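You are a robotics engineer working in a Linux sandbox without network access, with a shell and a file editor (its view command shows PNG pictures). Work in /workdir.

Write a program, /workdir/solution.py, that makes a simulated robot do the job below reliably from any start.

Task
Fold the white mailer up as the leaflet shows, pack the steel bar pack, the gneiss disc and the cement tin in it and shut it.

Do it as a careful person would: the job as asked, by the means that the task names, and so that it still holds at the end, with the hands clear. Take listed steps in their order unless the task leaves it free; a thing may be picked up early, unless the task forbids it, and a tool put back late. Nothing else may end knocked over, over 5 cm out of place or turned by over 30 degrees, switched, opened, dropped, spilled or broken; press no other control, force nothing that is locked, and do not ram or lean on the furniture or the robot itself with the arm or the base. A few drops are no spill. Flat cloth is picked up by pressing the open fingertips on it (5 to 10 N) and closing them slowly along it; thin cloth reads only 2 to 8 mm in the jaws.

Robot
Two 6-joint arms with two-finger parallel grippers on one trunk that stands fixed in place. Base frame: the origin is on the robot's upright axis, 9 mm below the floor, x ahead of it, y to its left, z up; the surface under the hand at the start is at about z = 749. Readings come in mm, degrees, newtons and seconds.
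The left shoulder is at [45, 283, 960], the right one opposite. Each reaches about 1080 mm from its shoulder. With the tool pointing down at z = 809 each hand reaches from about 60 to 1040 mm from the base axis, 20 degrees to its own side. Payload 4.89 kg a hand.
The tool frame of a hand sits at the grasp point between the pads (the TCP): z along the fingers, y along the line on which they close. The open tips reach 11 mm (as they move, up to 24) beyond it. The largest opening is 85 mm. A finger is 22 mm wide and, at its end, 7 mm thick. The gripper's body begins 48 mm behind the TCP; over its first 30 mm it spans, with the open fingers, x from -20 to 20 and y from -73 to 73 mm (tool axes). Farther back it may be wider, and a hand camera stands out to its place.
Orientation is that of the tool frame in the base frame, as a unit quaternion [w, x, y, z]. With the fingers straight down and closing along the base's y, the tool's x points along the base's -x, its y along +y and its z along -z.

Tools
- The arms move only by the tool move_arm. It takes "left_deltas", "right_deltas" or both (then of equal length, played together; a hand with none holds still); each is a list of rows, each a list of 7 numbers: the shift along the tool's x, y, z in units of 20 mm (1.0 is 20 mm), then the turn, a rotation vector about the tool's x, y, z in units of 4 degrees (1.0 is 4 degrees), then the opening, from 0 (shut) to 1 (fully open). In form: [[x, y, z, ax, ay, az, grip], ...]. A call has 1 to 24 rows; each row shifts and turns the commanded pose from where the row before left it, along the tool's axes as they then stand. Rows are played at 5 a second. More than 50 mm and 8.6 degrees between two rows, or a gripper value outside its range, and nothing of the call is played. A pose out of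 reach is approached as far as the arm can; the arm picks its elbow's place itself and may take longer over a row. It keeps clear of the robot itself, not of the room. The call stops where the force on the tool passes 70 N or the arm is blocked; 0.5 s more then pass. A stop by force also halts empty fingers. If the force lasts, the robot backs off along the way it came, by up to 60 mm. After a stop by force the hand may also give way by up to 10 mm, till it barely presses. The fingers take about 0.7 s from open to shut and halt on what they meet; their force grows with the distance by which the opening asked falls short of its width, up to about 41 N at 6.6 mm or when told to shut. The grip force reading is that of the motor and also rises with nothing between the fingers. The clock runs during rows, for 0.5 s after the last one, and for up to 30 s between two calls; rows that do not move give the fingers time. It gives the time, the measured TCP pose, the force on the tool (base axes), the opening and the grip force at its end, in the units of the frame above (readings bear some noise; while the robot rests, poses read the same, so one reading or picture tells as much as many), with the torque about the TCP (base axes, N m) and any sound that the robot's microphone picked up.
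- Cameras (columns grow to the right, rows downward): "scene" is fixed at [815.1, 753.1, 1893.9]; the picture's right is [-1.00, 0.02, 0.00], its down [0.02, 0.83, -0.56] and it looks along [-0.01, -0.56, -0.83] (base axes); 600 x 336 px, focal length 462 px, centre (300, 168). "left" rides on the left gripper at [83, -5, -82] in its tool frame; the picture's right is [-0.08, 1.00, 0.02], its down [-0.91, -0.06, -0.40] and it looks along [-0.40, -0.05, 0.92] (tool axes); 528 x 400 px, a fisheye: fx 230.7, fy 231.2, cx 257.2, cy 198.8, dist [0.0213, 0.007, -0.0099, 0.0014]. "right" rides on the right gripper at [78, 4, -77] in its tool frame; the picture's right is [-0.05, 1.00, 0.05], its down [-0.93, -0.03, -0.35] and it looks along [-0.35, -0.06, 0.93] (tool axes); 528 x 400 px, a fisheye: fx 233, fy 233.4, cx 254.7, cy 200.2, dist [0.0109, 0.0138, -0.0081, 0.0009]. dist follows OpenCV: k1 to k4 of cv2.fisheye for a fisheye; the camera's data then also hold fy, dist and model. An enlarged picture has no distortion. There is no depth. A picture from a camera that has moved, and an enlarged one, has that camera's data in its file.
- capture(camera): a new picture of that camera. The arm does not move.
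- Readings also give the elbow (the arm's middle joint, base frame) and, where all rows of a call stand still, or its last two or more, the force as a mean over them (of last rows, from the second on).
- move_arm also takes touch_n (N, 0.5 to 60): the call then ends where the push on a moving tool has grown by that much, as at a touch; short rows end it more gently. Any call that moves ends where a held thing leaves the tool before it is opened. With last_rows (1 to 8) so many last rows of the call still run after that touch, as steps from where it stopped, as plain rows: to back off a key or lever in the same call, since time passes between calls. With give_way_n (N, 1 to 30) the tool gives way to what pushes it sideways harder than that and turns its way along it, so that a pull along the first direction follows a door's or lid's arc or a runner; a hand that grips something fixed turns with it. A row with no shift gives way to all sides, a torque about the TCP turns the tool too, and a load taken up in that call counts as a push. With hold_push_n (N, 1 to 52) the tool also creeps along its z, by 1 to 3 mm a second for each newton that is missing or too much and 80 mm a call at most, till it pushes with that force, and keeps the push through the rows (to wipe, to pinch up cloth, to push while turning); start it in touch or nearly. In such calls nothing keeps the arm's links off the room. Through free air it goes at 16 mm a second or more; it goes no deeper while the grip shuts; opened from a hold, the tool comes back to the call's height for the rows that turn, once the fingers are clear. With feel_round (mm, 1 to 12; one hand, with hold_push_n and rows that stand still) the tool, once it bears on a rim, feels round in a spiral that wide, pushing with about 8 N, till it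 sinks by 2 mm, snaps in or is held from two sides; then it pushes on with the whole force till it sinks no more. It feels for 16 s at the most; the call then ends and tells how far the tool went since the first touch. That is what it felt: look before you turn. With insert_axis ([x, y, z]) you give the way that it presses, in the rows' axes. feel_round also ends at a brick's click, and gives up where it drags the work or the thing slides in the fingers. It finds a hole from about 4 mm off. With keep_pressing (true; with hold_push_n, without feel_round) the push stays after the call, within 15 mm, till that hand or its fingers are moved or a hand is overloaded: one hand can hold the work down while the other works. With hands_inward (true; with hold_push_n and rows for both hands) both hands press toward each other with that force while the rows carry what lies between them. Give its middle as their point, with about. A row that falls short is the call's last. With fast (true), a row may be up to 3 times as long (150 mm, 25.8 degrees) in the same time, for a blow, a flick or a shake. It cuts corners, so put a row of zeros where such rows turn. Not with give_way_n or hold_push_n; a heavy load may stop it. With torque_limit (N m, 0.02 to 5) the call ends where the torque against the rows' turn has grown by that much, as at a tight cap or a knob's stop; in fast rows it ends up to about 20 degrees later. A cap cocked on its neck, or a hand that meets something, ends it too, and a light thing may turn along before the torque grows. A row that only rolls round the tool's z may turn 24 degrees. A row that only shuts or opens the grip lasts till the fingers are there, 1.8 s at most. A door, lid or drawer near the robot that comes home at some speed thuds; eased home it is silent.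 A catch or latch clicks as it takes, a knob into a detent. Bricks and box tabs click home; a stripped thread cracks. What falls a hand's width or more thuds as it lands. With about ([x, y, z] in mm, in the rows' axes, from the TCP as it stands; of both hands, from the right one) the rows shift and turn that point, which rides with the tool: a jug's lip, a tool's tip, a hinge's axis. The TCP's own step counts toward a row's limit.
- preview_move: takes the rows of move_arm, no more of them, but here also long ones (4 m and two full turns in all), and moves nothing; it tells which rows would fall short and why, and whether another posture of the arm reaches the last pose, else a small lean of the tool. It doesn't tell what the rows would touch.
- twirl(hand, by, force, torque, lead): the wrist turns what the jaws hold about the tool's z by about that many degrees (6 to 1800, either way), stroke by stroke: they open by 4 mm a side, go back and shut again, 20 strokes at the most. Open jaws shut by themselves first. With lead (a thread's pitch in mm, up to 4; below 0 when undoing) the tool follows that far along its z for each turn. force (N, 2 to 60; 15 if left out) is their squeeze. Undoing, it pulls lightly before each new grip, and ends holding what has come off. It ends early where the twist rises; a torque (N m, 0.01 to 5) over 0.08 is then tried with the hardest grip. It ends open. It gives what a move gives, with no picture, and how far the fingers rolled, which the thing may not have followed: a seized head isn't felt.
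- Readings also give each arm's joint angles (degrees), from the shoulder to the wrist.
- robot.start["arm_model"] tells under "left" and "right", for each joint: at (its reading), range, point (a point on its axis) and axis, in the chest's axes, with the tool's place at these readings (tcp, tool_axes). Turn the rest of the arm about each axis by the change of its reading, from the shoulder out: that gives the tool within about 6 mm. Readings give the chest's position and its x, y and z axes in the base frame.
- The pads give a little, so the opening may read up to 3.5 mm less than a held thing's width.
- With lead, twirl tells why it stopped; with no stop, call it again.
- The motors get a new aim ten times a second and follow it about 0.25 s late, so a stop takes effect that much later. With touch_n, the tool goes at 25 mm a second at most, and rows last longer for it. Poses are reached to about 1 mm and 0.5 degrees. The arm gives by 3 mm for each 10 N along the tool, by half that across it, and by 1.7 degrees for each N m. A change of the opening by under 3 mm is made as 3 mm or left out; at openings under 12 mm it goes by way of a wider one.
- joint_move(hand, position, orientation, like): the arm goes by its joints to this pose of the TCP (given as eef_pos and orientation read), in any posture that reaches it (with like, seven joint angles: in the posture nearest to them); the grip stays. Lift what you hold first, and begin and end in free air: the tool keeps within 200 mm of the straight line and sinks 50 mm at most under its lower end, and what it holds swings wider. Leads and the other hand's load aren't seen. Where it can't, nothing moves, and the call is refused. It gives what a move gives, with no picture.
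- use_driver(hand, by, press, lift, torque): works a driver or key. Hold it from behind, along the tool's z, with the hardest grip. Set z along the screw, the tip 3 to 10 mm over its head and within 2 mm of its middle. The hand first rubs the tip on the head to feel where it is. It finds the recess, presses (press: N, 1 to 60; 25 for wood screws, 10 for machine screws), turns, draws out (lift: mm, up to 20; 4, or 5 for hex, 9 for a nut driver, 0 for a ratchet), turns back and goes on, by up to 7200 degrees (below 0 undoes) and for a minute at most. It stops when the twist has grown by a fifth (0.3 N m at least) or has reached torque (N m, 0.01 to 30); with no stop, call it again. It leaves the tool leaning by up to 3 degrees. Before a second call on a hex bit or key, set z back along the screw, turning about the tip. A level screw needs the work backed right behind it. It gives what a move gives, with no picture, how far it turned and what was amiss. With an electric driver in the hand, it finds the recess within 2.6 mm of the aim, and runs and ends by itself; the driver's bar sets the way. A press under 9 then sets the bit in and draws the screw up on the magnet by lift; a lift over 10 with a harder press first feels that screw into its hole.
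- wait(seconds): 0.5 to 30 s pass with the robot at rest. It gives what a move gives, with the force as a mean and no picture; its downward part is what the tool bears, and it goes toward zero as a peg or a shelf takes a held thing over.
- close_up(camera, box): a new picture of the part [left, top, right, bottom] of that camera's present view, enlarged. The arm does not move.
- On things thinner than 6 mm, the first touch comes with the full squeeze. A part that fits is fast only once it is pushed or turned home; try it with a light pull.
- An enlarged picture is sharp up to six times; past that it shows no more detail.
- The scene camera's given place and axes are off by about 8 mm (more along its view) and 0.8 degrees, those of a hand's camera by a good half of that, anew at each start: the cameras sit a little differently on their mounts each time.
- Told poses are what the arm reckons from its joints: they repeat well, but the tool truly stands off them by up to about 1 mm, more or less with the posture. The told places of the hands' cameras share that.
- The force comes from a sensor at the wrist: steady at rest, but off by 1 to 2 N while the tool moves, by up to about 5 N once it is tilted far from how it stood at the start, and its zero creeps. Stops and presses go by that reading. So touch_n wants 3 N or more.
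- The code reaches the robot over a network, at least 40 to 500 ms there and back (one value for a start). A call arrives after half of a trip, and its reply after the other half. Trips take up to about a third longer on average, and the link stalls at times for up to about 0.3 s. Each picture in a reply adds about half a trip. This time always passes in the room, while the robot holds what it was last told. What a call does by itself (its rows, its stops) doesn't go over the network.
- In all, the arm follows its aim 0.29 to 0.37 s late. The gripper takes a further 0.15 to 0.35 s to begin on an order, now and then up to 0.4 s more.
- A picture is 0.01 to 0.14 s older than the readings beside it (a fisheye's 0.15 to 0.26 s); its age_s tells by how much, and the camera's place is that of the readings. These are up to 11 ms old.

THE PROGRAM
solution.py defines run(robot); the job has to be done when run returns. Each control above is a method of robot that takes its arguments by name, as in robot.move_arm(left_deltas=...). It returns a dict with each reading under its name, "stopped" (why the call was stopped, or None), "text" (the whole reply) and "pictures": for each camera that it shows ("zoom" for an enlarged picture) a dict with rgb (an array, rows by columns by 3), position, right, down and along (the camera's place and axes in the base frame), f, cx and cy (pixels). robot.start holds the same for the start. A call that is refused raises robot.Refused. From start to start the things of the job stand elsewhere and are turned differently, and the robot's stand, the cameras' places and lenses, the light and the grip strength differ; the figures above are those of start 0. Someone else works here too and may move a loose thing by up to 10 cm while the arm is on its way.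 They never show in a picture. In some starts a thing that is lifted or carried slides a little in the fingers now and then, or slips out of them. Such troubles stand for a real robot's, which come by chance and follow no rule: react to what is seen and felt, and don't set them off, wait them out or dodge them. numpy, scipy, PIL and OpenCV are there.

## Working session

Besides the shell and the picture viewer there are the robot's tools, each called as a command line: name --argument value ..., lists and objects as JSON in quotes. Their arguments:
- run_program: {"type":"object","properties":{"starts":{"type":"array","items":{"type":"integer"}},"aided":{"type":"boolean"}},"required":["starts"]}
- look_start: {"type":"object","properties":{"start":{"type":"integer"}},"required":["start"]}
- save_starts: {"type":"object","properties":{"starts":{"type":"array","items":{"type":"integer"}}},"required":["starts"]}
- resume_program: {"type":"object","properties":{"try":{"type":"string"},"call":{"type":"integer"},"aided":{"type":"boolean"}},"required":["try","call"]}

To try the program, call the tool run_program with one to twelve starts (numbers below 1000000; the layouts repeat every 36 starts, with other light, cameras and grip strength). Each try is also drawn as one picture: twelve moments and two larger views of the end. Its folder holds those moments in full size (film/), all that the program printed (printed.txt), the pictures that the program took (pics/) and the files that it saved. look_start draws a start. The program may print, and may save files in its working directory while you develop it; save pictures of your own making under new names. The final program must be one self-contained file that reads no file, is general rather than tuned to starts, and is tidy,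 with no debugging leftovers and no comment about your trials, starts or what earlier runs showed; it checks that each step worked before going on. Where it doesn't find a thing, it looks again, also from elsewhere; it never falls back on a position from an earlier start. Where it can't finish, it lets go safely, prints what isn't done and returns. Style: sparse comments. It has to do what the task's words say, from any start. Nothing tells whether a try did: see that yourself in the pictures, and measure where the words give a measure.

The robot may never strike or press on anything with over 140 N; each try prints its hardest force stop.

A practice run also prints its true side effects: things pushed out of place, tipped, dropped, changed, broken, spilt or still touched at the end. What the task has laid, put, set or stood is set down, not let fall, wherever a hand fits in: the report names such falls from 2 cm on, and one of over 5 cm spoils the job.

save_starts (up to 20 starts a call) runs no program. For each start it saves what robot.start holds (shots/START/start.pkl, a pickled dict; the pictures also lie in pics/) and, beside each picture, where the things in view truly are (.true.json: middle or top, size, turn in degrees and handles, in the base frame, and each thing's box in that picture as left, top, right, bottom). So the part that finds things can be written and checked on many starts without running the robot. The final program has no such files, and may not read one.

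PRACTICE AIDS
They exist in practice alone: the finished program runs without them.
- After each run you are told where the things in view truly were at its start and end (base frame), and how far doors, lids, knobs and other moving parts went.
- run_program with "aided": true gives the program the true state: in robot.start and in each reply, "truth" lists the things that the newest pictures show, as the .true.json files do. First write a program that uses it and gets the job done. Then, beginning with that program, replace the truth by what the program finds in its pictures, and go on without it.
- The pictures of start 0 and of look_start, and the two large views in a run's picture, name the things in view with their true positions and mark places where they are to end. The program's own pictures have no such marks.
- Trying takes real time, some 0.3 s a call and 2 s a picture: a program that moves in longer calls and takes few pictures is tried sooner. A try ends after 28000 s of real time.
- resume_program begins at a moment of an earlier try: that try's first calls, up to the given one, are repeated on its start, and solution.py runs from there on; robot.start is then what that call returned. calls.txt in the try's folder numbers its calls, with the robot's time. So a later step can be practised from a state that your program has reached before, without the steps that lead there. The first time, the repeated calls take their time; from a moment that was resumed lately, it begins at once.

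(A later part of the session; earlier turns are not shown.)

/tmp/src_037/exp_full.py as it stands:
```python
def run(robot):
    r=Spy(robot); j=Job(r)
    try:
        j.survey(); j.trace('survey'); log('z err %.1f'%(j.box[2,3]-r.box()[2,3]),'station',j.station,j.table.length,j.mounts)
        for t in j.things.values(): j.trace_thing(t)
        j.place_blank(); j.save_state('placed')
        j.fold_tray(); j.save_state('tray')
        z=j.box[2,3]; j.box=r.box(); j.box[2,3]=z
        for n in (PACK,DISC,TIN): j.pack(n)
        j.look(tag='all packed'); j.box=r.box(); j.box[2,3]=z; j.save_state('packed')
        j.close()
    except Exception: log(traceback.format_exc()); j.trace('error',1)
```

```bash
cd /workdir && cat src/50_fold.py src/60_pack.py src/70_lid.py src/80_run.py
```

```text
    # ------------------------------------------------------------ folding the tray

    def raise_back(self, side):
        """Tips the blank over the table's edge to get a finger under the lid, then bends the back wall over."""
        arms = self.arms

        def finger(*args):
            return self.box @ mirrored(side, hand_pose(*args))

        def push(*args):
            return self.box @ back_pose(side, *args)

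        def presser(y, z):
            return self.at((0, y, z), opening=FULL_OPENING, corner=(-11, 0))
        self.go(-side, presser(-110, 90), presser(-110, 15), opening=FULL_OPENING)
        self.go(side, finger((140, 280, 110), (30, 10), 10), finger((110, 285, 24), (42, 20), 25), opening=0)
        self.go(-side, presser(-110, -8), speed=25)
        self.trace("tipped")
        self.go(side, finger((68, 264, 24), (42, 20), 25), speed=100)
        self.go(-side, presser(-108, 30), self.box @ floor_pose(20), self.box @ floor_pose(6), speed=70)
        arms.press(-side, 35)
        self.trace("pressed")
        self.go(side, *[push(a, 203 - a / 6, 68, (42, 20), 30 - a / 4) for a in range(20, 100, 10)],
                push(105, 170, 50, (30, 25), 7), push(114, 110, 25, (15, 25), 7), push(114, 52, 5, (5, 25), 7),
                push(128, 52, 0, (0, 18), 6), push(142, 50, 0, (0, 10), 3), push(152, 48, 0, (0, 5), 3), speed=130)
        arms.wait(7)
        self.trace("held")
        self.go(side, push(120, 52, 0, (0, 25), 7), finger((10, 100, 70), (5, 32), 0), finger((90, 160, 110), (15, 22), 0),
                finger((240, 150, 170), (15, 10), -45), self.aside(side))
        arms.let_up(-side)
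        self.go(-side, self.nudged(-side, -side * 45, 0, 35))
        self.angles.update({"back": 82, ("back ear", 1): -5, ("back ear", -1): -5})

    def hold_floor(self, side, y, lean):
        hold = dict(lean=(side * lean, 0), corner=(0, -side * PAD))
        self.go(side, self.at((side * 72, -3, 110), **hold), *[self.at((side * 35, y, z), **hold) for z in (28, 6)], opening=0)
        self.arms.press(side, 35)

    def leave_floor(self, side):
        self.arms.let_up(side)
        self.go(side, self.nudged(side, side * 30, -5, 70))

    def raise_front(self, side):
        def push(angle, r=50):
            return self.box @ front_pose(side, angle, r)
        self.hold_floor(-side, 14, 22)
        self.go(side, frame(80 * Z) @ push(0, 74), frame(15 * Z) @ push(0, 74), push(-2, 68), opening=0)
        self.go(side, *[push(a, 61) for a in range(0, 70, 10)], *map(push, np.linspace(75, 150, 8)), speed=90)
        self.arms.wait(6)
        self.trace("held")
        self.go(side, push(110, 52), push(75, 62), self.at((side * 60, -130, 110), (0, -15), outward(side)), self.aside(side))
        self.leave_floor(-side)
        self.angles.update({"front": 85, ("front ear", 1): -9, ("front ear", -1): -9})

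    def fold_ears(self, side):
        """Sweeps the ears well past square, so that they spring back to square."""
        self.hold_floor(-side, 0, 25)
        for end, name in ((-1, "front ear"), (1, "back ear")):
            def sweep(angle, r=42):
                return self.box @ ear_pose(side, end, angle, r)
            self.go(side, frame(70 * Z) @ sweep(0, 105), sweep(-28, 88), opening=0)
            self.go(side, sweep(-35, 50), sweep(0, 47), *map(sweep, np.linspace(18, 163, 9)), speed=90)
            self.trace("ear")
            self.arms.wait(3)
            self.go(side, sweep(110), sweep(75), frame(25 * Z) @ sweep(55, 65), self.at((side * 190, 0, 110), (side * 25, 0)))
            self.angles[name, side] = 91
        self.leave_floor(-side)

    def pinch(self, side, pose):
        self.go(side, pose, opening=0, rest=4)
        if not 1.5 < self.arms.width(side) < 7:
            raise Failed("the card is not between the fingers")

    def pinch_front(self, side):
        """Takes the front wall between the fingers and sets it upright."""
        self.go(side, self.box @ pinch_pose(side, -70, 110), self.box @ pinch_pose(side, -68), opening=45)
        self.go(side, self.box @ pinch_pose(side, -66), opening=16, rest=2)
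        self.pinch(side, self.box @ pinch_pose(side))
        self.trace("pinched")

    def leave_front(self, side):
        self.arms.grip(side, 40)
        self.go(side, self.nudged(side, side * 30, 0, 70))

    def prop_back(self):
        """Holds the back wall upright with the right hand, so that its ear passes under the left wall's top."""
        start = min(self.angles["back"] - 13, 65)
        self.go(1, self.at((90, -30, 250), (25, 0), 0), frame(45 * Z) @ self.box @ prop_pose(85),
                frame(60 * Z) @ self.box @ prop_pose(start), self.box @ prop_pose(start), opening=0)
        self.go(1, *[self.box @ prop_pose(a) for a in np.linspace(start, 91, 5)], speed=80)
        self.trace("upright")

    def raise_side(self, side):
        """The other hand lifts the mailer by its front wall, for a finger to get under the side's edge."""
        def push(angle, r):
            return self.box @ side_pose(side, angle, r)
        held = pinch_pose(-side)
        self.pinch_front(-side)
        self.box = self.tray_place()
        self.go(-side, self.box @ held, speed=100)
        self.go(-side, self.box @ frame((34 if side < 0 else 20) * Z, turn(Y, -side * 5)) @ held, speed=80)
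        self.trace("lifted")
        self.go(side, self.at((side * 262, 0, 110), (side * 15, 0)), push(14, 150), push(15, 131), opening=0)
        self.go(-side, self.box @ held, speed=80)
        self.trace("lowered")
        self.go(side, *[push(a, 130) for a in range(20, 81, 10)], speed=120)

    def roll_side(self, side):
        """Raises a side wall, and rolls its inner half over with one finger while the other comes down outside it."""
        wide = 52

        def finger(x, z, lean=0):
            return self.at((side * x, 0, z), (-side * lean, -3), opening=wide, corner=(0, side * wide / 2))

        def rolled(angle):
            r, lean = (np.interp(angle, (90, 155), ends) for ends in ((41, 52), (0, 10)))
            angles = {("outer", side): 90, ("top", side): angle / 2, ("inner", side): angle / 2}
            point = outside(("inner", side), angles, side * (INNER_X + r), 0)
            return finger(side * point[0], point[2], lean)
        self.raise_side(side)
        self.arms.grip(side, wide)
        self.go(side, finger(112, 112), finger(88, 108), finger(68, 92), rolled(90), speed=70)
        self.trace("level")
        if side < 0:
            self.leave_front(1)
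            self.prop_back()
        self.go(side, *map(rolled, (105, 120, 135, 148)), speed=60)
        self.go(side, self.at((side * 95, 0, 18), (-side * 10, -3), opening=30), opening=34, rest=2)
        self.trace("near")
        self.latch(side)
        if side < 0:
            self.go(1, self.box @ prop_pose(80), frame(45 * Z) @ self.box @ prop_pose(80), self.above(1))
        else:
            self.leave_front(-1)
        square = ["front", "back"] + [(name, side) for name in ("front ear", "back ear", "outer", "top", "inner")]
        self.angles.update(dict.fromkeys(square, 90))

    def latch(self, side):
        """Squeezes the doubled wall and rocks the hand inward, which drags the inner wall's tabs down into their slots."""
        arms, upright = self.arms, self.at((side * 100, 0, 20), (0, -3), opening=10)
        arms.heard = ""
        for _ in range(3):
            arms.grip(side, 0)
            self.go(side, upright, speed=5)
            self.trace("righted")
            for lean in (8, 11, 14, 17, 20):
                if arms.heard.count("click") < 2:
                    pad_top = self.at((side * 104, 0, 58), (-side * lean, -3), opening=10, corner=(0, -side * (5 + 18 * sin(lean))))
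                    self.go(side, pad_top @ frame(37 * Z), speed=10)
                    self.trace("lean")
            arms.grip(side, arms.width(side) + 5)
            self.go(side, upright, speed=20)
            if arms.heard.count("click") >= 2:
                break
        arms.grip(side, 60)
        self.go(side, self.at((side * 100, 0, 85), (0, -3)), self.aside(side))

    def tamp(self, *sides):
        """Presses the inner walls fully down, and feels that their tops are level with the rim."""
        for side in sides:
            def finger(z):
                return self.at((side * 100, 0, z), (0, -3))
            self.go(side, finger(100), finger(72), opening=0)
            self.go(side, finger(53), speed=15, touch_n=20)
            self.trace("tamp")
            height = self.local(self.arms.tip(side))[2]
            self.go(side, finger(100), self.aside(side))
            if not HEIGHT - 4 < height < HEIGHT + 5:
                raise Failed("a side wall's tabs are not in their slots")

    # ------------------------------------------------------------ packing

    def berth(self, thing):
        """Where in the tray a thing goes, clear of the wings, the flap and the fingers that bring the next."""
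        half = thing.width / 2
        if thing.name == PACK:
            return vec(half - 80, 4)
        if thing.name == DISC:
            return vec(80 - half, -21)
        pack, disc = self.things[PACK], self.things[DISC]
        (x, y), apart = self.local(disc.middle)[:2], disc.width / 2 + half + 2
        least = self.local(pack.middle)[0] + pack.width / 2 + 18 + half
        most = x - np.sqrt(max(apart ** 2 - (28 - y) ** 2, 0))
        return vec(np.clip((least + most) / 2, 12, 28), 28)

    def in_tray(self, thing):
        return not self.flat and (abs(self.local(thing.middle)[:2]) < (SIDE_X, HALF_DEPTH)).all()

    def look_in(self, thing):
        """Looks down into the tray with the left hand. Tells whether the thing lies in it."""
        self.travel({-1: self.at((-30, 0, 130), (0, -5)), 1: self.aside(1)}, FULL_OPENING)
        view, = self.look(-1)
        fit, box, _ = fit_mailer([Edges(view)], self.box, self.angles, {})
        log("   top fit %.2f" % fit)
        if fit > LEAST_FIT:
            self.box = box
        place = find_in_tray(thing, view, self.box, self.others(thing.name))
        if place is not None:
            thing.place = place
        self.trace("looked in")
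        self.trace_thing(thing)
        return place is not None

    def shove(self, thing, goal):
        """Pushes a thing along the tray's floor with the left hand's shut fingers."""
        start = self.local(thing.middle)[:2]
        way = unit(goal - start)
        if thing.name == PACK:
            way, goal = vec(np.sign(way[0]), 0), vec(goal[0], start[1])

        def pusher(middle, gap, z):
            return self.box @ tray_pose(*middle - way * (thing.width / 2 + 13 + gap), z, wrap(2 * bearing(way)) / 2)
        self.go(-1, pusher(start, 5, 85), pusher(start, 5, 30), opening=0)
        if not self.go(-1, pusher(start, 5, 9), touch_n=10):
            self.go(-1, pusher(goal, 0, 9), speed=50)
            self.trace("pushed")
        self.go(-1, self.nudged(-1, *-4 * way, 0), self.nudged(-1, *-4 * way, 75))

    def stow(self, thing):
        """Shoves a thing that lies in the tray to its berth. Gives False if it is not in the tray."""
        for leeway in (3, 4, 6, 9):
            if not self.look_in(thing):
                return False
            off = (self.local(thing.middle)[:2] - self.berth(thing)) / {PACK: (1, 4), DISC: (1, 1), TIN: (15, 15)}[thing.name]
            if np.linalg.norm(off) < leeway:
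                return True
            self.shove(thing, self.berth(thing))
        return self.look_in(thing)

    def put_in(self, thing, side):
        x, y = (side * 27, 4) if thing.name == PACK else (27, -19) if thing.name == DISC else self.berth(thing)

        def over(x, y, z):
            return self.box @ flat_frame(x, y, z, -90) @ thing.grasp(0, PACKING_LEAN)
        self.go(side, *self.way_to(side, over(side * 250, -10, 30)), over(side * 175, -10, 78), over(x, -10, 78), over(x, y, 55))
        self.set_down(side, over(x, y, CARD), 8)
        thing.place = self.box @ flat_frame(x, y, CARD, -90)
        self.go(side, over(x, y, 30), speed=100)
        self.go(side, self.box @ tray_pose(side * 25, -10, 100), *[self.aside(1)] * (side > 0))

    def pack(self, name):
        for _ in range(10):
            thing, side = self.things[name], self.side_of(self.things[name].middle)
            try:
                if self.in_tray(thing):
                    if self.stow(thing):
                        return self.inspect()
                    raise Failed(f"the {name} is not in the tray")
                self.fetch()
                grasps = self.grasps(thing, [side], [PACKING_LEAN])
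                if not grasps:
                    self.park(name)
                elif self.pick(name, *grasps[0]):
                    self.put_in(self.things[name], side)
            except Failed as error:
                log("!! failed:", error)
                self.recover(name)
        raise Failed(f"the {name} could not be packed")

    # ------------------------------------------------------------ the lid

    def above(self, side):
        return self.at((side * 200, -10, 260), (side * 20, -5), outward(side))

    def pinch_flap(self, side, back=90):
        pose = self.box @ flap_pose(side, 0, self.angles["back"] + 0.7 * self.angles["lid"])
        self.go(side, self.above(side), pose @ frame(-55 * Z), pose, opening=45)
        self.go(side, pose, opening=16, rest=2)
        self.pinch(side, self.box @ flap_pose(side, 0, back))
        self.trace("flap held")

    def leave_flap(self, side):
        self.arms.grip(side, 40)
        self.go(side, self.arms.aim[side] @ frame(-55 * Z), self.above(side))

    def fold_wing(self, side):
        def sweep(angle, r=42):
            return self.box @ wing_pose(side, angle, r)
        farthest = 164 if self.angles["wing", side] < 45 else 176
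        self.pinch_flap(-side)
        self.go(side, frame(60 * Z) @ sweep(20, 110), sweep(-14, 85), sweep(-22), opening=0)
        self.go(side, *map(sweep, np.linspace(-10, farthest, 12)), speed=90)
        self.trace("wing")
        self.arms.wait(6)
        self.go(side, sweep(140), sweep(100), sweep(70, 55), sweep(50, 110))
        self.leave_flap(-side)
        self.angles["wing", side] = 95

    def hold_rim(self):
        def finger(x, z):
            return self.at((-x, 0, z), (-20, 0), outward(-1), corner=(-4, 0))
        self.go(-1, finger(165, 106), finger(105, 78), finger(105, 69), opening=0)
        self.arms.press(-1, 20)
        self.trace("rim held")

    def leave_rim(self):
        self.arms.let_up(-1)
        self.go(-1, self.nudged(-1, -60, 0, 30))

    def fold_flap(self):
        self.pinch_flap(1)
        self.hold_rim()
        self.go(1, *[self.box @ flap_pose(1, a) for a in np.linspace(10, 88, 8)])
        self.trace("flap")
        self.arms.wait(4)
        self.go(1, *[self.box @ flap_pose(1, a) for a in (75, 62, 50)])
        self.leave_flap(1)
        self.leave_rim()
        self.angles["flap"] = 49

    def crease_lid(self):
        """Bends the lid down once with the flap outside, after which it stays half shut."""
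        def push(angle, gap=0):
            return self.box @ lid_pose(angle, gap)
        self.hold_rim()
        self.go(1, self.at((190, 100, 215), (10, 5), 0), frame(25 * Z) @ push(0, 25), push(0, 10), opening=0)
        self.go(1, push(10), push(25), speed=80)
        if self.go(1, push(35), push(45), push(55), touch_n=8):
            raise Failed("a wing has caught on the rim")
        self.go(1, push(65), push(75), push(84), speed=80)
        self.trace("lid 84")
        self.arms.wait(4)
        self.go(1, push(70), push(55), push(40), frame(35 * Z) @ push(40), self.above(1))
        self.leave_rim()
        self.angles["lid"] = 49

    def shut_lid(self):
        """Curls the flap in behind the front wall with one finger, and presses the lid home with the other."""
        def rear_finger(y, z):
            return self.at((15, y, z), (0, 0), 0, STRADDLE, (0, -STRADDLE / 2))
        self.hold_rim()
        tucked = self.angles["lid"] > 70
        if tucked:
            self.go(1, self.above(1), rear_finger(0, 130), opening=STRADDLE)
        else:
            start = self.box @ tuck_pose(self.angles["lid"] - 2, self.angles["flap"], 49)
            self.go(1, self.above(1), frame(45 * Z) @ start, opening=STRADDLE)
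            self.go(1, start, speed=100)
            self.trace("straddle")
            for stage in ((51, 73, 45), (52, 95, 42), (53, 116, 41), (62, 116, 40), (68, 111, 39)):
                self.go(1, self.box @ tuck_pose(*stage), speed=40)
                self.trace("tuck %d %d" % stage[:2])
        self.go(1, rear_finger(0, 74), speed=40)
        self.trace("over")
        self.go(1, rear_finger(-35, 69), speed=40)
        self.trace("near")
        self.go(1, rear_finger(-40, 54), speed=10, touch_n=15 if tucked else 7)
        self.trace("home")
        self.arms.wait(5)
        self.go(1, self.nudged(1, 0, 0, 100))
        self.leave_rim()
        self.angles.update({"lid": 90, "flap": 90})

    # ------------------------------------------------------------ checking and recovering

    def inspect(self, creases=()):
        """Withdraws the hands, and finds the mailer's place and the angles of these creases anew."""
        loose = ["lid", "flap"] if self.angles["outer", -1] > 45 else carried_by("front") + carried_by("back")
        ranges = {name: self.angles[name] + vec(-12, 13) for name in loose}
        ranges.update(dict.fromkeys(creases, (-12, 121)))
        for stand in (self.aside, self.lookout):
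            self.travel({side: stand(side) for side in HAND}, 0)
            views = self.look()
            edges = [Edges(view) for view in views]
            fits = [fit_mailer(edges, T, self.angles, ranges) for T in (self.box, search_mailer(views, self.box, self.angles))]
            fit, box, angles = fits[int(fits[1][0] > fits[0][0] + 0.03)]
            log("   fits %.2f %.2f" % (fits[0][0], fits[1][0]), {n: round(float(angles[n])) for n in ranges})
            if fit > LEAST_FIT:
                self.box, self.angles = box, angles
                self.trace("inspected")
                return
        raise Failed("the mailer was lost from sight")

    def fetch(self):
        """Brings the mailer back if it has been moved, by its front wall or, before that is up, by its flap."""
        place = self.tray_place() if self.angles["outer", -1] > 45 else self.work_place()
        by_front = self.angles["front"] > 60
        if self.away_from(place) < (25 if by_front else 14) or self.angles["flap"] > 20:
            return
        log("!! fetch")
        if self.flat:
            return self.place_blank()
        held = {side: pinch_pose(side) if by_front else flap_pose(side, 0, self.angles["back"]) for side in HAND}
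        side = max(HAND, key=lambda s: joint_room(s, np.array([self.box, place]) @ held[s]).min())
        self.pinch_front(side) if by_front else self.pinch_flap(side, self.angles["back"])
        self.box = place
        self.go(side, self.arms.shifted(side, 4 * Z), frame(4 * Z) @ place @ held[side], place @ held[side], speed=60)
        self.leave_front(side) if by_front else self.leave_flap(side)
        self.inspect()

    def back_off(self):
        """Sets down or lets go of whatever the hands hold, and draws them back."""
        arms = self.arms
        for side in sorted(HAND, key=lambda s: s == arms.pressing):
            with contextlib.suppress(Failed, self.robot.Refused):
                if arms.pressing == side:
                    arms.let_up(side)
                if arms.carrier == side:
                    arms.carrier = None
                    if arms.width(side) > 30:
                        self.go(side, arms.shifted(side, (self.box[2, 3] - arms.tip(side)[2]) * Z), touch_n=8)
                if arms.opening[side] < arms.width(side) - 1.5:
                    arms.grip(side, min(arms.width(side) + 14, FULL_OPENING))
                if arms.tip(side)[2] < arms.low + 160:
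                    self.go(side, arms.aim[side] @ frame(-85 * Z), speed=80)

    def fold(self, least, action, *args):
        """Repeats an action until the creases are seen to stay bent by at least so much."""
        trouble = "the card did not stay folded"
        for _ in range(3):
            try:
                self.fetch()
                action(*args)
            except Failed as error:
                log("!! failed:", error)
                trouble = error
                self.back_off()
            self.inspect(least)
            if all(self.angles[name] >= angle for name, angle in least.items()):
                return
            log("!! not folded")
        raise Failed(trouble)

    def steps(self):
        def wall(name, action, room, side):
            return lambda: self.fold({name: 70}, action, self.hand_for(room, side))
        yield "finding the mailer and the things", self.survey
        yield "laying the blank at the table's edge", self.place_blank
        yield "raising the back wall", wall("back", self.raise_back, back_room, 1)
        yield "raising the front wall", wall("front", self.raise_front, front_room, -1)
        for s in (-1, 1):
            yield f"folding the {HAND[s]} ears in", partial(self.fold, {("front ear", s): 78, ("back ear", s): 78}, self.fold_ears, s)
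        for s in (-1, 1):
            yield f"rolling the {HAND[s]} wall over", partial(self.fold, {("outer", s): 82}, self.roll_side, s)
            yield "pressing its tabs home", partial(self.tamp, *{s, -1})
        for name in (PACK, DISC, TIN):
            yield f"packing the {name}", partial(self.pack, name)
        for s in HAND:
            yield f"folding the {HAND[s]} wing", partial(self.fold, {("wing", s): 89}, self.fold_wing, s)
        yield "folding the flap", partial(self.fold, {"flap": 38}, self.fold_flap)
        yield "creasing the lid", partial(self.fold, {"lid": 38}, self.crease_lid)
        yield "shutting the lid", partial(self.fold, {"lid": 86}, self.shut_lid)


def run(robot):
    job = Job(robot)
    steps = list(job.steps())
    for number, (_, step) in enumerate(steps):
        try:
            step()
        except (Failed, robot.Refused) as error:
            job.back_off()
            print(f"Stopped: {error}. Not done:", "; ".join(name for name, _ in steps[number:]))
            return
    print("The mailer is folded, packed and shut.")
```

```bash
cd /workdir && cat src/dev.py src/exp_full.py lg.sh st.py ed.py; ls runs | tail -20; ls runs/043_start29
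```

```text
import time, traceback
np.set_printoptions(precision=1,suppress=True,linewidth=220)
LOG=open('log.txt','w')
def log(*a): print(*a,file=LOG,flush=True)
class Spy:
    def __init__(s,robot):
        s.r=robot; s.start=robot.start; s.Refused=robot.Refused; s.T={}; s.n=0; s.see(robot.start); globals()['AIDED']=bool(s.T)
    def see(s,r):
        t=r.get('truth') or []
        if isinstance(t,dict): t=t['things']
        s.live=[k['name'].replace('white mailer ','') for k in t]
        s.T.update(zip(s.live,t))
    def __getattr__(s,n):
        def f(**k):
            r=getattr(s.r,n)(**k); s.n+=1; s.see(r)
            for l in r['text'].splitlines():
                if n in('move_arm','wait') and not l.startswith(('left_','right_','chest','clock')) and 'joints allow' not in l: log('      >>',s.n,'touch' if 'as was asked' in l else l[:220])
            return r
        return f
    def box(s):
        m=s.T['white mailer']; o=vec(*m['centre'][:2],m['foot_top_z'][0]); yaw=m['yaw']
        return flat_frame(*o,yaw)
    def angles(s):
        return ' '.join('%s=%.0f'%(''.join(w[0] for w in n.split()),s.T[n]['now']) for n in sorted(s.live) if abs(s.T[n].get('now',0))>=1 and (not ONLY or any(o in n for o in ONLY)))
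def zoombox(cam,p,hw):
    d=p-cam['position']; z=d@cam['along']; u=cam['cx']+cam['f']*(d@cam['right'])/z; v=cam['cy']+cam['f']*(d@cam['down'])/z; w=cam['f']*hw/z
    return [max(0,int(u-w*1.78)),max(0,int(v-w)),min(600,int(u+w*1.78)),min(336,int(v+w))]
def trace(self,tag,pic=0):
    a=self.arms; r=a.robot
    if pic and PICS:
        if not hasattr(self,'_cam'): self._cam=r.capture(camera='scene')['pictures']['scene']
        r.close_up(camera='scene',box=zoombox(self._cam,apply(self.box,(0,0,60)),150))
        if WATCH: r.capture(camera=WATCH)
    b=np.linalg.inv(self.box)@r.box() if AIDED else np.eye(4)
    log('%3d %5.1f %-10s'%(r.n,a.reading['clock'],tag),*['%s%s e%.0f w%.0f F%s'%(HAND[h][0],self.local(a.tip(h)).round().astype(int),np.linalg.norm((a.pose(h)-a.aim[h])[:3,3]),a.width(h),(self.box[:3,:3].T@a.force(h)).round().astype(int)) for h in(-1,1)],
        'box',np.r_[b[:2,3],bearing(b[:3,0]),r.T['white mailer']['tilt'] if AIDED else 0].round().astype(int),r.angles())
Job.trace=trace
def trace_thing(self,t):
    k=self.arms.robot.T.get(t.name)
    if k: log('   thing',t.name,'err',(t.middle[:2]-k['centre'][:2]),'size',vec(t.length,t.width),vec(*k['size']),'yaw err %.0f'%(wrap(2*(bearing(t.place[:3,0])-k['yaw']))/2) if t.name==PACK else '')
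Job.trace_thing=trace_thing
WATCH=None
PICS=True
def true_thing(r,n,z):
    t=r.T[n]; return Thing(n,flat_frame(*t['centre'][:2],z,t['yaw']),*t['size'][:2])
_rows=Arms.rows
def rows(self,paths,speed):
    o=_rows(self,paths,speed)
    for s,p in o.items():
        m=joint_room(s,np.array(p)).min()
        if m<0: log('      !! room',HAND[s],round(m))
    return o
Arms.rows=rows
_ctr=Arms.come_to_rest
def ctr(self):
    old=dict(self.aim); _ctr(self)
    for h in HAND:
        d=np.linalg.inv(old[h])@self.pose(h); a=np.linalg.norm(Rotation.from_matrix(d[:3,:3]).as_rotvec(degrees=True))
        if np.linalg.norm(d[:3,3])>1.8 or a>.5: log('      ~~ drift',HAND[h],d[:3,3],'%.2f'%a)
Arms.come_to_rest=ctr
ONLY=()
import pickle, sys
LOOKS=open('looks.pkl','wb')
_look=Job.look
def look(self,*sides,tag=None):
    V=_look(self,*sides); r=self.arms.robot; a=self.arms
    if AIDED: self._cam=r.capture(camera='scene')['pictures']['scene']
    tag=tag or sys._getframe(1).f_code.co_name
    pickle.dump(dict(tag=tag,n=r.n,box=self.box,T=dict(r.T),live=r.live,views=[({**v.lens,'rgb':cv2.imencode('.png',v.lens['rgb'])[1]},v.side,v.mount.copy(),a.pose(v.side),a.width(v.side)) for v in V]),LOOKS); LOOKS.flush()
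    return V
Job.look=look
def save_state(self,tag):
    log('== state',tag,'call',self.arms.robot.n)
    pickle.dump(dict(box=self.box,mounts=self.mounts,table=self.table.__dict__,station=self.station,more=dict(shift=self.shift),things={n:t.__dict__ for n,t in self.things.items()},opening=self.arms.opening,aim=self.arms.aim,angles=getattr(self,'angles',{})),open(f'state_{tag}.pkl','wb'))
Job.save_state=save_state
def resumed(robot):
    import base64,zlib
    r=Spy(robot); j=Job(r); s=pickle.loads(zlib.decompress(base64.b64decode(STATE)))
    j.box,j.mounts,j.station=s['box'],s['mounts'],s['station']; j.angles.update(s['angles']); j.arms.low=j.box[2,3]+85
    j.table=Table.__new__(Table); j.table.__dict__.update(s['table']); t=j.table
    t.cells=grid(t.frame,(-t.length,0),(0,900),t.STEP); t.room=t.room.astype(float)*4
    for n,d in s['things'].items():
        j.things[n]=Thing.__new__(Thing); j.things[n].__dict__.update(d)
    j.__dict__.update(s.get('more',{}))
    for h in HAND:
        if j.arms.width(h)<5: j.arms.opening[h]=0
    j._cam=r.capture(camera='scene')['pictures']['scene']; globals()['AIDED']=bool(r.T)
    return r,j
def play(j,first=0,last=99):
    r=j.arms.robot
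    try:
        for k,(n,f) in list(enumerate(j.steps()))[first:last]:
            log('--',k,n); f(); j.save_state(k+1)
            if k==0:
                log('station',j.station,'shift',j.shift[:2,3],round(bearing(j.shift[:3,0])))
                if AIDED: log('z err %.1f'%(j.box[2,3]-r.box()[2,3]))
                for t in j.things.values(): j.trace_thing(t)
        j.trace('end',1); print('done')
    except Exception as e:
        log(traceback.format_exc()); j.trace('error',1); print('FAILED',n,e)
        if isinstance(e,Failed): j.back_off()
def run(robot):
    play(Job(Spy(robot)))
#!/bin/bash
# ./lg.sh RUN_start [from-regex] : compact log
cd /workdir; sed -n "/${2:-.}/,\$p" runs/$1/log.txt | grep -v '^    [ ~^]*[~^]$\|Traceback\|File "solution.py", line [0-9]*, in \(run\|go\)' | sed 's/  */ /g; s/\[ /[/g' | cut -c1-${W:-200}
#!/usr/bin/env python3
"""./st.py RUN_start tag : embeds a saved state for resumed()"""
import sys,pickle,base64,zlib,numpy as np
s=pickle.load(open(f'/workdir/runs/{sys.argv[1]}/state_{sys.argv[2]}.pkl','rb')); s['table'].pop('cells'); s['table']['room']=np.uint8(np.minimum(s['table']['room'],200)/4)
open('/workdir/src/state.py','w').write('STATE=%r\n'%base64.b64encode(zlib.compress(pickle.dumps(s))))
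def sub(p,*pairs):
    p='/workdir/src/'+p; s=open(p).read()
    for a,b in pairs:
        assert s.count(a)==1,(p,a,s.count(a)); s=s.replace(a,b)
    open(p,'w').write(s)
def between(p,a,b,new):
    p='/workdir/src/'+p; s=open(p).read(); i=s.index(a); j=s.index(b,i) if b else len(s); open(p,'w').write(s[:i]+new+s[j:])
033_start14
034_start14
035_start14
036_start14
037_start1
037_start14
037_start29
037_start35
038_start1
039_start1
040_start1
040_start14
040_start29
040_start35
041_start29
042_start29
043_start1
043_start14
043_start29
043_start35
calls.txt
film
film.png
log.txt
looks.pkl
pics
printed.txt
solution.py
state_1.pkl
state_10.pkl
state_11.pkl
state_12.pkl
state_13.pkl
state_14.pkl
state_15.pkl
state_16.pkl
state_17.pkl
state_18.pkl
state_2.pkl
state_3.pkl
state_4.pkl
state_5.pkl
state_6.pkl
state_7.pkl
state_8.pkl
state_9.pkl
```

```bash
cd /workdir && W=170 ./lg.sh 043_start29 '^-- 10' | head -70; grep -n '!!\|>>' runs/043_start{1,29,14,35}/log.txt | grep -v 'touch$\|heard' | cut -c1-260
```

```text
-- 10 packing the steel bar pack
 spot steel bar pack [0.61]
 thing steel bar pack err [-0.2 0.1] size [72. 48.2] [76. 49. 17.] yaw err -0
 >> 207 stopped in row 2 (left hand): the held thing left the tool; the commanded pose is now the measured one
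!! failed: a thing slipped from the fingers
 spot steel bar pack [0.42]
 spot steel bar pack [0.61]
 thing steel bar pack err [0.2 0.1] size [72.1 48.3] [76. 49. 17.] yaw err -0
 >> 226 touch
226 433.5 set down l[-26 5 8] e0 w49 F[0 1 0] r[223 -71 183] e0 w85 F[-1 0 0] box [-1 -1 1 0] bw=89 fw=90 liw=89 low=90 lwt=90 l=1 riw=90 row=90 rwt=90
 top fit 0.31
 spot steel bar pack [0.5]
233 439.3 looked in l[-30 -2 143] e1 w85 F[1 0 0] r[224 -70 183] e1 w85 F[-1 1 0] box [-1 -1 1 0] bw=89 fw=90 liw=89 low=90 lwt=90 l=1 riw=90 rwt=90 tf=2
 thing steel bar pack err [0.8 -0.7] size [72.1 49.1] [76. 49. 17.] yaw err 1
236 444.8 pushed l[-18 5 9] e1 w0 F[1 0 0] r[224 -70 183] e1 w85 F[-1 1 0] box [-4 -1 1 0] bw=89 fw=90 liw=89 low=90 lwt=90 l=1 riw=90 row=90 rwt=90
 top fit 0.30
 spot steel bar pack [0.37]
241 448.3 looked in l[-29 -2 143] e1 w85 F[0 0 0] r[224 -70 183] e1 w85 F[-1 1 -1] box [-4 -1 1 0] bw=89 fw=90 liw=89 low=90 lwt=90 l=1 riw=90 rwt=90 tf=2
 thing steel bar pack err [1.5 0.3] size [72.1 49.1] [76. 49. 17.] yaw err 0
 fits 0.39 0.39 {'lid': 0, 'flap': 6}
246 451.8 inspected l[-216 -71 170] e1 w0 F[0 -1 0] r[223 -71 170] e1 w0 F[-1 0 -1] box [-1 -1 1 0] fw=90 liw=89 low=90 lwt=90 l=1 riw=90 row=90 rwt=90 tf=2
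== state 11 call 246
-- 11 packing the gneiss disc
 ~~ drift left [0.9 0.2 -2. ] 0.24
 spot gneiss disc [0.08, 0.06]
 thing gneiss disc err [2.4 -0.4] size [51.8 51.8] [54. 54. 19.] 
 >> 257 touch
257 473.8 set down l[27 -17 9] e0 w54 F[0 1 1] r[224 -70 183] e0 w85 F[-1 1 0] box [-1 -1 1 0] bw=89 fw=90 liw=89 low=90 lwt=90 l=1 riw=90 row=90 rwt=90
 top fit 0.30
 in tray 0.63
264 481.1 looked in l[-29 -1 143] e1 w85 F[1 0 0] r[224 -70 183] e0 w85 F[-1 1 0] box [-1 -1 1 0] bw=89 fw=90 liw=89 low=90 lwt=90 l=1 riw=90 rwt=90 tf=2
 thing gneiss disc err [2.2 0.1] size [51.8 54.5] [54. 54. 19.] 
 >> 266 touch
 top fit 0.32
 in tray 0.61
271 488.6 looked in l[-30 -1 143] e0 w85 F[1 0 0] r[224 -70 183] e0 w85 F[-1 1 0] box [-1 -1 1 0] bw=89 fw=90 liw=89 low=90 lwt=90 l=1 riw=90 rwt=90 tf=2
 thing gneiss disc err [1.1 -0.9] size [51.8 54.5] [54. 54. 19.] 
 >> 273 touch
 top fit 0.31
 in tray 0.55
278 496.2 looked in l[-31 -2 143] e1 w85 F[1 0 0] r[224 -70 183] e0 w85 F[-2 0 0] box [-1 -1 1 0] bw=89 fw=90 liw=89 low=90 lwt=90 l=1 riw=90 rwt=90 tf=2
 thing gneiss disc err [1.1 -0.9] size [51.8 54.5] [54. 54. 19.] 
 >> 280 touch
 top fit 0.31
 in tray 0.57
285 503.7 looked in l[-30 -2 143] e1 w85 F[0 0 0] r[224 -70 183] e0 w85 F[-1 0 -1] box [-1 -1 1 0] bw=89 fw=90 liw=89 low=90 lwt=90 l=1 riw=90 rwt=90 tf=2
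 thing gneiss disc err [2.2 0.1] size [51.8 54.5] [54. 54. 19.] 
 >> 287 touch
 top fit 0.32
 in tray 0.63
292 511.2 looked in l[-31 -1 143] e1 w85 F[1 0 0] r[224 -70 183] e0 w85 F[-1 1 0] box [-1 -1 1 0] bw=89 fw=90 liw=89 low=90 lwt=90 l=1 riw=90 rwt=90 tf=1
 thing gneiss disc err [2.2 0.1] size [51.8 54.5] [54. 54. 19.] 
 fits 0.39 0.39 {'lid': 0, 'flap': 4}
297 514.6 inspected l[-221 -70 169] e2 w0 F[1 0 0] r[220 -70 170] e1 w0 F[-1 1 0] box [-1 -1 1 0] fw=90 liw=89 low=90 lwt=90 l=1 riw=90 row=90 rwt=90 tf=1
== state 12 call 297
-- 12 packing the cement tin
 spot cement tin [0.52]
 thing cement tin err [2.6 0.7] size [49. 49.] [54. 54. 18.] 
 >> 308 touch
308 536.1 set down l[-224 -70 182] e0 w85 F[0 0 0] r[11 30 17] e0 w52 F[-1 2 2] box [-1 -1 1 0] bw=89 fw=90 low=90 lwt=90 l=1 riw=90 row=90 rwt=90 tf=1
 top fit 0.35
 spot cement tin [0.49]
315 543.7 looked in l[-29 -1 144] e1 w85 F[0 0 1] r[223 -74 182] e2 w85 F[-1 1 1] box [-1 -1 0 0] bw=89 fw=90 liw=89 low=90 lwt=90 l=1 riw=90 rwt=90 tf=1
 thing cement tin err [3. -1.2] size [49. 52.9] [54. 54. 18.] 
 fits 0.40 0.40 {'lid': 0, 'flap': 4}
320 547.2 inspected l[-218 -74 170] e1 w0 F[1 0 0] r[221 -67 169] e1 w0 F[-1 1 0] box [-1 0 1 0] fw=90 liw=89 low=90 lwt=90 l=1 riw=90 row=90 rwt=90 tf=1
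== state 13 call 320
-- 13 folding the right wing
323 556.9 flap held l[-39 61 214] e1 w3 F[1 0 1] r[221 -67 169] e1 w0 F[-1 1 0] box [-1 0 1 0] bw=90 liw=89 low=90 lwt=90 riw=90 row=90 rwt=90
325 563.5 wing l[-40 61 214] e1 w3 F[-1 0 1] r[55 39 139] e2 w0 F[0 1 -1] box [-2 -3 0 0] bw=90 fw=90 liw=89 lwt=90 l=-1 riw=90 rlw=160 row=90 rwt=90 tf=1
runs/043_start1/log.txt:90:      >> 182 right hand out of reach, approached as far as the arm can: row 1 (row 1: the arm can't take that pose from this posture; short by 0.0 mm and 3.0 degrees)
runs/043_start1/log.txt:91:!! failed: a move was out of reach
runs/043_start1/log.txt:95:!! not folded
runs/043_start1/log.txt:131:      >> 252 stopped in row 2 (right hand): the held thing left the tool; the commanded pose is now the measured one
runs/043_start1/log.txt:132:!! failed: a thing slipped from the fingers
runs/043_start1/log.txt:215:      >> 416 stopped in row 2 (right hand): the held thing left the tool; the commanded pose is now the measured one
runs/043_start29/log.txt:46:      >> 81 the right forearm leant on something, up to 4 N
runs/043_start29/log.txt:81:      >> 156 left hand out of reach, approached as far as the arm can: row 1 (row 1: the arm can't take that pose from this posture; short by 0.0 mm and 3.0 degrees)
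runs/043_start29/log.txt:82:!! failed: a move was out of reach
runs/043_start29/log.txt:113:      >> 207 stopped in row 2 (left hand): the held thing left the tool; the commanded pose is now the measured one
runs/043_start29/log.txt:114:!! failed: a thing slipped from the fingers
runs/043_start29/log.txt:210:      >> 390 stopped in row 2 (right hand): the held thing left the tool; the commanded pose is now the measured one
runs/043_start35/log.txt:76:      >> 157 left hand out of reach, approached as far as the arm can: row 1 (row 1: the arm can't take that pose from this posture; short by 0.0 mm and 4.0 degrees)
runs/043_start35/log.txt:77:!! failed: a move was out of reach
```

```bash
cd /workdir && cat src/off.py src/fit_test.py; cat src/mock.py src/mock_fold.py src/mock_plan.py
```

```text
"""offline helpers"""
import numpy as np, json, cv2, glob, pickle
def load(f):
    c=json.load(open(f[:-4]+'.json')); c={k:(np.array(v) if isinstance(v,list) else v) for k,v in c.items()}
    c['rgb']=cv2.imread(f)[:,:,::-1].copy(); return c
def project(c,P):
    d=np.asarray(P,float)-c['position']; x,y,z=d@c['right'],d@c['down'],d@c['along']
    if c.get('model')=='fisheye':
        r=np.hypot(x,y)+1e-9; t=np.arctan2(r,z); k=c['dist']; s=t*(1+k[0]*t**2+k[1]*t**4+k[2]*t**6+k[3]*t**8)/r
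        s=np.where(t<1.25,s,1e3)
    else: s=1/np.maximum(z,1e-3)
    return np.stack([c['cx']+c['f']*x*s,c['cy']+c.get('fy',c['f'])*y*s],-1)
def warp(c,P):
    u=project(c,P).astype(np.float32); return cv2.remap(c['rgb'],u[...,0],u[...,1],cv2.INTER_LINEAR)
def truth(i):
    T={}
    for f in glob.glob(f'/workdir/shots/{i}/pics/*.true.json'):
        for t in json.load(open(f))['things']: T[t['name']]=t
    return T
def start(i): return pickle.load(open(f'/workdir/shots/{i}/start.pkl','rb'))
def true_box(i):
    import final
    m=truth(i)['white mailer']; return final.flat_frame(*m['centre'][:2],m['foot_top_z'][0],m['yaw'])
def start_views(i):
    import final
    s=start(i); a=final.Arms(type('R',(),{'start':s})); return [final.View(s['pictures'][final.HAND[h]],h,np.zeros(6),a.pose(h),a.width(h)) for h in(-1,1)]
def xyyaw(T): return np.r_[T[:3,3],np.degrees(np.arctan2(T[1,0],T[0,0]))]
def saved_views(d):
    import final
    o,T=pickle.load(open(f'/workdir/runs/{d}/views.pkl','rb')); M={1:np.zeros(6),-1:np.zeros(6)}
    return [(t,final.View(p,s,M[s],H,w)) for t,p,s,H,w in o],T
def show(ims,cols,f='/workdir/pics/m.png'):
    ims=[np.uint8(np.clip(np.nan_to_num(i),0,255)) for i in ims]; ims=[np.dstack([i]*3) if i.ndim==2 else i[...,::-1] for i in ims]
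    h=max(i.shape[0] for i in ims); w=max(i.shape[1] for i in ims); ims=[np.pad(i,((0,h-i.shape[0]+2),(0,w-i.shape[1]+2),(0,0))) for i in ims]
    while len(ims)%cols: ims.append(ims[0]*0)
    cv2.imwrite(f,np.vstack([np.hstack(ims[r:r+cols]) for r in range(0,len(ims),cols)]))
def looks(d):
    import final
    f=open(f'/workdir/runs/{d}/looks.pkl','rb'); out=[]
    while True:
        try: L=pickle.load(f)
        except Exception: return out
        L['V']=[final.View({**p,'rgb':cv2.imdecode(p['rgb'],1)},s,m,H,w) for p,s,m,H,w in L['views']]
        if 'white mailer' in L['T']:
            m=L['T']['white mailer']; L['true']=final.flat_frame(*m['centre'][:2],L['box'][2,3] if L['box'] is not None else 0,m['yaw'])
        out.append(L)
import sys,time; sys.path[:0]=['/workdir/src','/workdir']
from off import *; from final import *; import final
final.log=lambda *a:None
np.set_printoptions(precision=1,suppress=True,linewidth=220)
NM={'front wall':'front','back wall':'back','lid':'lid','tuck flap':'flap'}
for s,h in HAND.items(): NM.update({h+' '+a:(b,s) for a,b in(('front ear','front ear'),('back ear','back ear'),('outer wall','outer'),('wall top','top'),('inner wall','inner'),('lid wing','wing'))})
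def tangles(l): return {**dict.fromkeys(PANELS,0),**{NM[k]:t['now'] for k,t in l['T'].items() if k in NM}}
def live(l): return [NM[k] for k in l['live'] if k in NM]
def sh(n): return n if isinstance(n,str) else ''.join(w[0] for w in n[0].split())+'%+d'%n[1]
def overlay(v,T,A,k=2):
    im=cv2.resize(v.lens['rgb'],None,fx=k,fy=k,interpolation=cv2.INTER_CUBIC); r=rims_in_sight(apply(np.linalg.inv(T),v.pose()[:3,3]),A,PANELS)
    P=(v.pixels(apply(T,r[:,0]))+.5)*k-.5
    for p in P: cv2.circle(im,tuple(np.int32(np.round(p))),1,(255,0,0),-1)
    a=np.maximum(np.int32(P.min(0))-20,0); b=np.int32(P.max(0))+20
    return im[a[1]:b[1],a[0]:b[0]]
"""kinematic mock: reach check of the fixed moves for a given work place"""
import sys; sys.path[:0]=['/workdir/src','/workdir']
from off import *; from final import *; import final, copy
final.log=lambda *a: None
np.set_printoptions(precision=0,suppress=True,linewidth=220)
TB=pickle.load(open('/workdir/pics/tables.pkl','rb'))
class MArms(Arms):
    def __init__(s,st):
        s.reading=st; s.aim={h:Arms.pose(s,h) for h in HAND}; s.opening={1:85,-1:85}; s.heard=''; s.carrier=s.pressing=None; s.low=850; s.rec=[]; s.tag=''
    def pose(s,h): return s.aim[h]
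    def width(s,h): return s.opening[h]
    def wait(s,t): pass
    def force(s,h): return vec(0,0,40 if s.pressing else 7)
    def move(s,paths,speed=200,opening=None,rest=0,**o):
        P=s.rows(paths,speed)
        f=sys._getframe(1)
        while f.f_code.co_name in('go','grip','press','let_up'): f=f.f_back
        n=len(next(iter(P.values())))
        s.rec.append((f.f_code.co_name,f.f_lineno,{h:np.array(P.get(h,[s.aim[h]]*n)) for h in HAND},list(P)))
        for h,p in P.items():
            s.aim[h]=p[-1]
            if opening is not None: s.opening[h]=opening
        return False
def pinch(j,side,pose): j.go(side,pose,opening=0)
Job.pinch=pinch
final.Edges=lambda v:v; final.fit_mailer=lambda e,T,a,r:(1,T,dict(a)); final.search_mailer=lambda v,T,a:T; final.find_in_tray=lambda t,*a:t.place; final.HEIGHT=54
_shove=Job.shove
def shove(j,t,goal): _shove(j,t,goal); t.place=j.box@flat_frame(*goal,CARD,-90)
Job.shove=shove
def recover(j,name): raise sys.exc_info()[1]
Job.recover=recover
def do_steps(j,a,b):
    for n,f in list(j.steps())[a:b]: f()
def job(i):
    j=Job.__new__(Job); j.arms=MArms(start(i)); j.table,j.box=copy.deepcopy(TB[i]); j.angles=dict.fromkeys(PANELS,0.); j.robot=type('R',(),{'Refused':KeyboardInterrupt}); j.look=lambda *a,**k:[0]*len(a); j.save_state=lambda *a:None; j.find_box=lambda *a:0; j.trace=lambda *a:None; j.trace_thing=lambda *a:None
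    TT=truth(i); z=j.box[2,3]
    j.things={n:Thing(n,flat_frame(*TT[n]['centre'][:2],z,TT[n]['yaw']*(n==PACK)),*TT[n]['size'][:2]) for n in TINTS}
    t=j.table; t.length=1200; t.cells=grid(t.frame,(-1200,0),(0,900),5); u,v,_=np.moveaxis(t.local(t.cells),-1,0)
    t.room=ndimage.distance_transform_edt(~((v>700)|((v>480)&(u<-370)&(u>-840))))*5
    j.choose_places(); return j
def rooms(j):
    R={}
    for n,l,P,moved in j.arms.rec:
        for h in moved:
            m=joint_room(h,P[h]).min(); k=(n,l,HAND[h][0]); R[k]=min(R.get(k,99),m)
    return R
import inspect
exec(inspect.getsource(joint_room).replace('def joint_room','def room_parts').replace('np.minimum.reduce([elbow - 15,','np.array([np.where(elbow>15,elbow-15,810.3-np.hypot(r,h)),'))
PN=['far','near','shoulder','pitch','swing','roll','plate','other']
def rooms(j):
    R={}
    for n,l,P,moved in j.arms.rec:
        for h in moved:
            m=room_parts(h,P[h]).min(1)
            for q,x in zip(PN,m):
                k='%s:%d%s/%s'%(n[:9],l,HAND[h][0],q); R[k]=min(R.get(k,99),x)
    return R
def bad(j,lim=2): 
    R=rooms(j); return ' '.join('%s %.0f'%(k,R[k]) for k in sorted(R,key=R.get) if R[k]<lim)
def sim_place(j,out):
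    final.find_thing=lambda name,*a: copy.deepcopy(j.things[name]); final.calibrate=lambda v,T,h:T
    j.table.refine_edge=lambda *a:1; pass
    def pick(name,side,camera,lean):
        t=j.things[name]; out.append('%s%s/%d%s'%(HAND[side][0].upper(),name.split()[-1],lean,j.table.local(t.middle)[:2].round().astype(int)))
        j.arms.grip=lambda s,o: j.arms.opening.update({s:t.span(camera)}) or t.span(camera)
        r=Job.pick(j,name,side,camera,lean); del j.arms.grip; return r
    def slide(nooks,route):
        out.append('<%s %d>'%(','.join(n[0][:2] for n in nooks.values()),len(route))); Job.slide(j,nooks,route)
    j.pick=pick; j.slide=slide
    j.look_round(); j.place_blank()
import clr
GP={w:np.concatenate([p[::7] for p in clr.parts(w).values()]) for w in(0,)}
def plate_gap(h,T):
    def d(p):
        q=np.c_[p[:,0]-175,p[:,2]-797]; return (np.linalg.norm(np.maximum(q,0),axis=1)+np.minimum(q.max(1),0)).min()
    return min([(d(apply(T,GP[0])),'hand')]+[(d(np.linspace(a,b,20))-r,n) for n,(a,b,r) in clr.arm_points(h,T).items() if n[0] in 'wf'])
def plate(j,lim=20):
    R={}
    for n,l,P,moved in j.arms.rec:
        for h in moved:
            for T in P[h]:
                if T[0,3]<600:
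                    d,what=plate_gap(h,T); k='%s:%d%s.%s'%(n[:9],l,HAND[h][0],what); R[k]=min(R.get(k,99),d)
    return ' '.join('%s/plate %.0f'%(k,R[k]) for k in sorted(R,key=R.get) if R[k]<lim)
def stand(j,lim=45):
    R={}; n=unit([0,-250,190]); up=unit([0,190,250])
    def d(p):
        q=j.table.local(p)-(0,490,0); a=q@up; 
        return np.sqrt(np.maximum(abs(q[:,0]+605)-235,0)**2+np.maximum(abs(a-160)-160,0)**2+np.maximum(q@n,0)**2).min()
    for f,l,P,moved in j.arms.rec:
        for h in moved:
            for T in P[h]:
                m=min([d(apply(T,GP[0][::5]))]+[d(np.linspace(a,b,8))-r for a,b,r in clr.arm_points(h,T).values()])
                k='%s:%d%s'%(f[:9],l,HAND[h][0]); R[k]=min(R.get(k,99),m)
    return ' '.join('%s/stand %.0f'%(k,R[k]) for k in sorted(R,key=R.get) if R[k]<lim)
def armarm(j,lim=25):
    R={}
    for f,l,P,moved in j.arms.rec:
        for A,B in zip(P[1],P[-1]):
            m=clr.armarm(np.eye(4),A,B); k='%s:%d/%s-%s'%(f[:9],l,*m[1:]); R[k]=min(R.get(k,99),m[0])
    return ' '.join('%s %.0f'%(k,R[k]) for k in sorted(R,key=R.get) if R[k]<lim)
def tray(j,first,lim=15):
    R={}; F=panel_frames(clr.TRAY); inv=np.linalg.inv(j.box)
    def d(p):
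        q=apply(inv,p); return min(np.linalg.norm(np.maximum(abs(q-c)-h,0),axis=1).min() for c,h in(((0,62,150),(87,3,91)),((0,66,125),(145,8,45)),((100,0,33),(5,63,33)),((-100,0,33),(5,63,33)),((0,-62,32),(100,2,32))))
    for f,l,P,moved in j.arms.rec[first:]:
        for h in moved:
            for T in P[h]:
                m=min([d(apply(T,GP[0][::2]))]+[d(np.linspace(a,b,12))-r for a,b,r in clr.arm_points(h,T).values()])
                k='%s:%d%s'%(f[:9],l,HAND[h][0]); R[k]=min(R.get(k,99),m)
    return ' '.join('%s/tray %.0f'%(k,R[k]) for k in sorted(R,key=R.get) if R[k]<lim)
import sys; sys.path[:0]=['/workdir/src']
from mock import *
for i in (map(int,sys.argv[1:]) if sys.argv[1:] else range(36)):
    j=job(i); W=j.work_place()
    j.box=W; j.arms.aim={h:j.aside(h) for h in HAND}; j.arms.rec=[]
    do_steps(j,2,10); do_steps(j,13,99)
    print('%2d'%i,'yaw %.0f u %.0f'%(xyyaw(W)[3],j.station),xyyaw(j.shift)[[0,1,3]],'%.0f %.0f'%(blank_room(W),tray_room(j.box)),j.hand_for(back_room,1),j.hand_for(front_room,-1),bad(j,4)[:330],plate(j),stand(j),armarm(j))
import sys,time; sys.path[:0]=['/workdir/src']
from mock import *
for i in (map(int,sys.argv[1:]) if sys.argv[1:] else range(36)):
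    j=job(i); out=[]; t0=time.time(); k=999
    try:
        sim_place(j,out); out.append('|'); j.angles.update(clr.TRAY); j.box=j.tray_place(); j.arms.aim={h:j.aside(h) for h in HAND}; k=len(j.arms.rec)
        for n in (PACK,DISC,TIN): j.pack(n)
    except Failed as e: out.append('FAILED '+str(e))
    print(i,' '.join(out),'%.0fs'%(time.time()-t0),'##',bad(j,0),plate(j),stand(j,25),armarm(j),tray(j,k,2.5))
```

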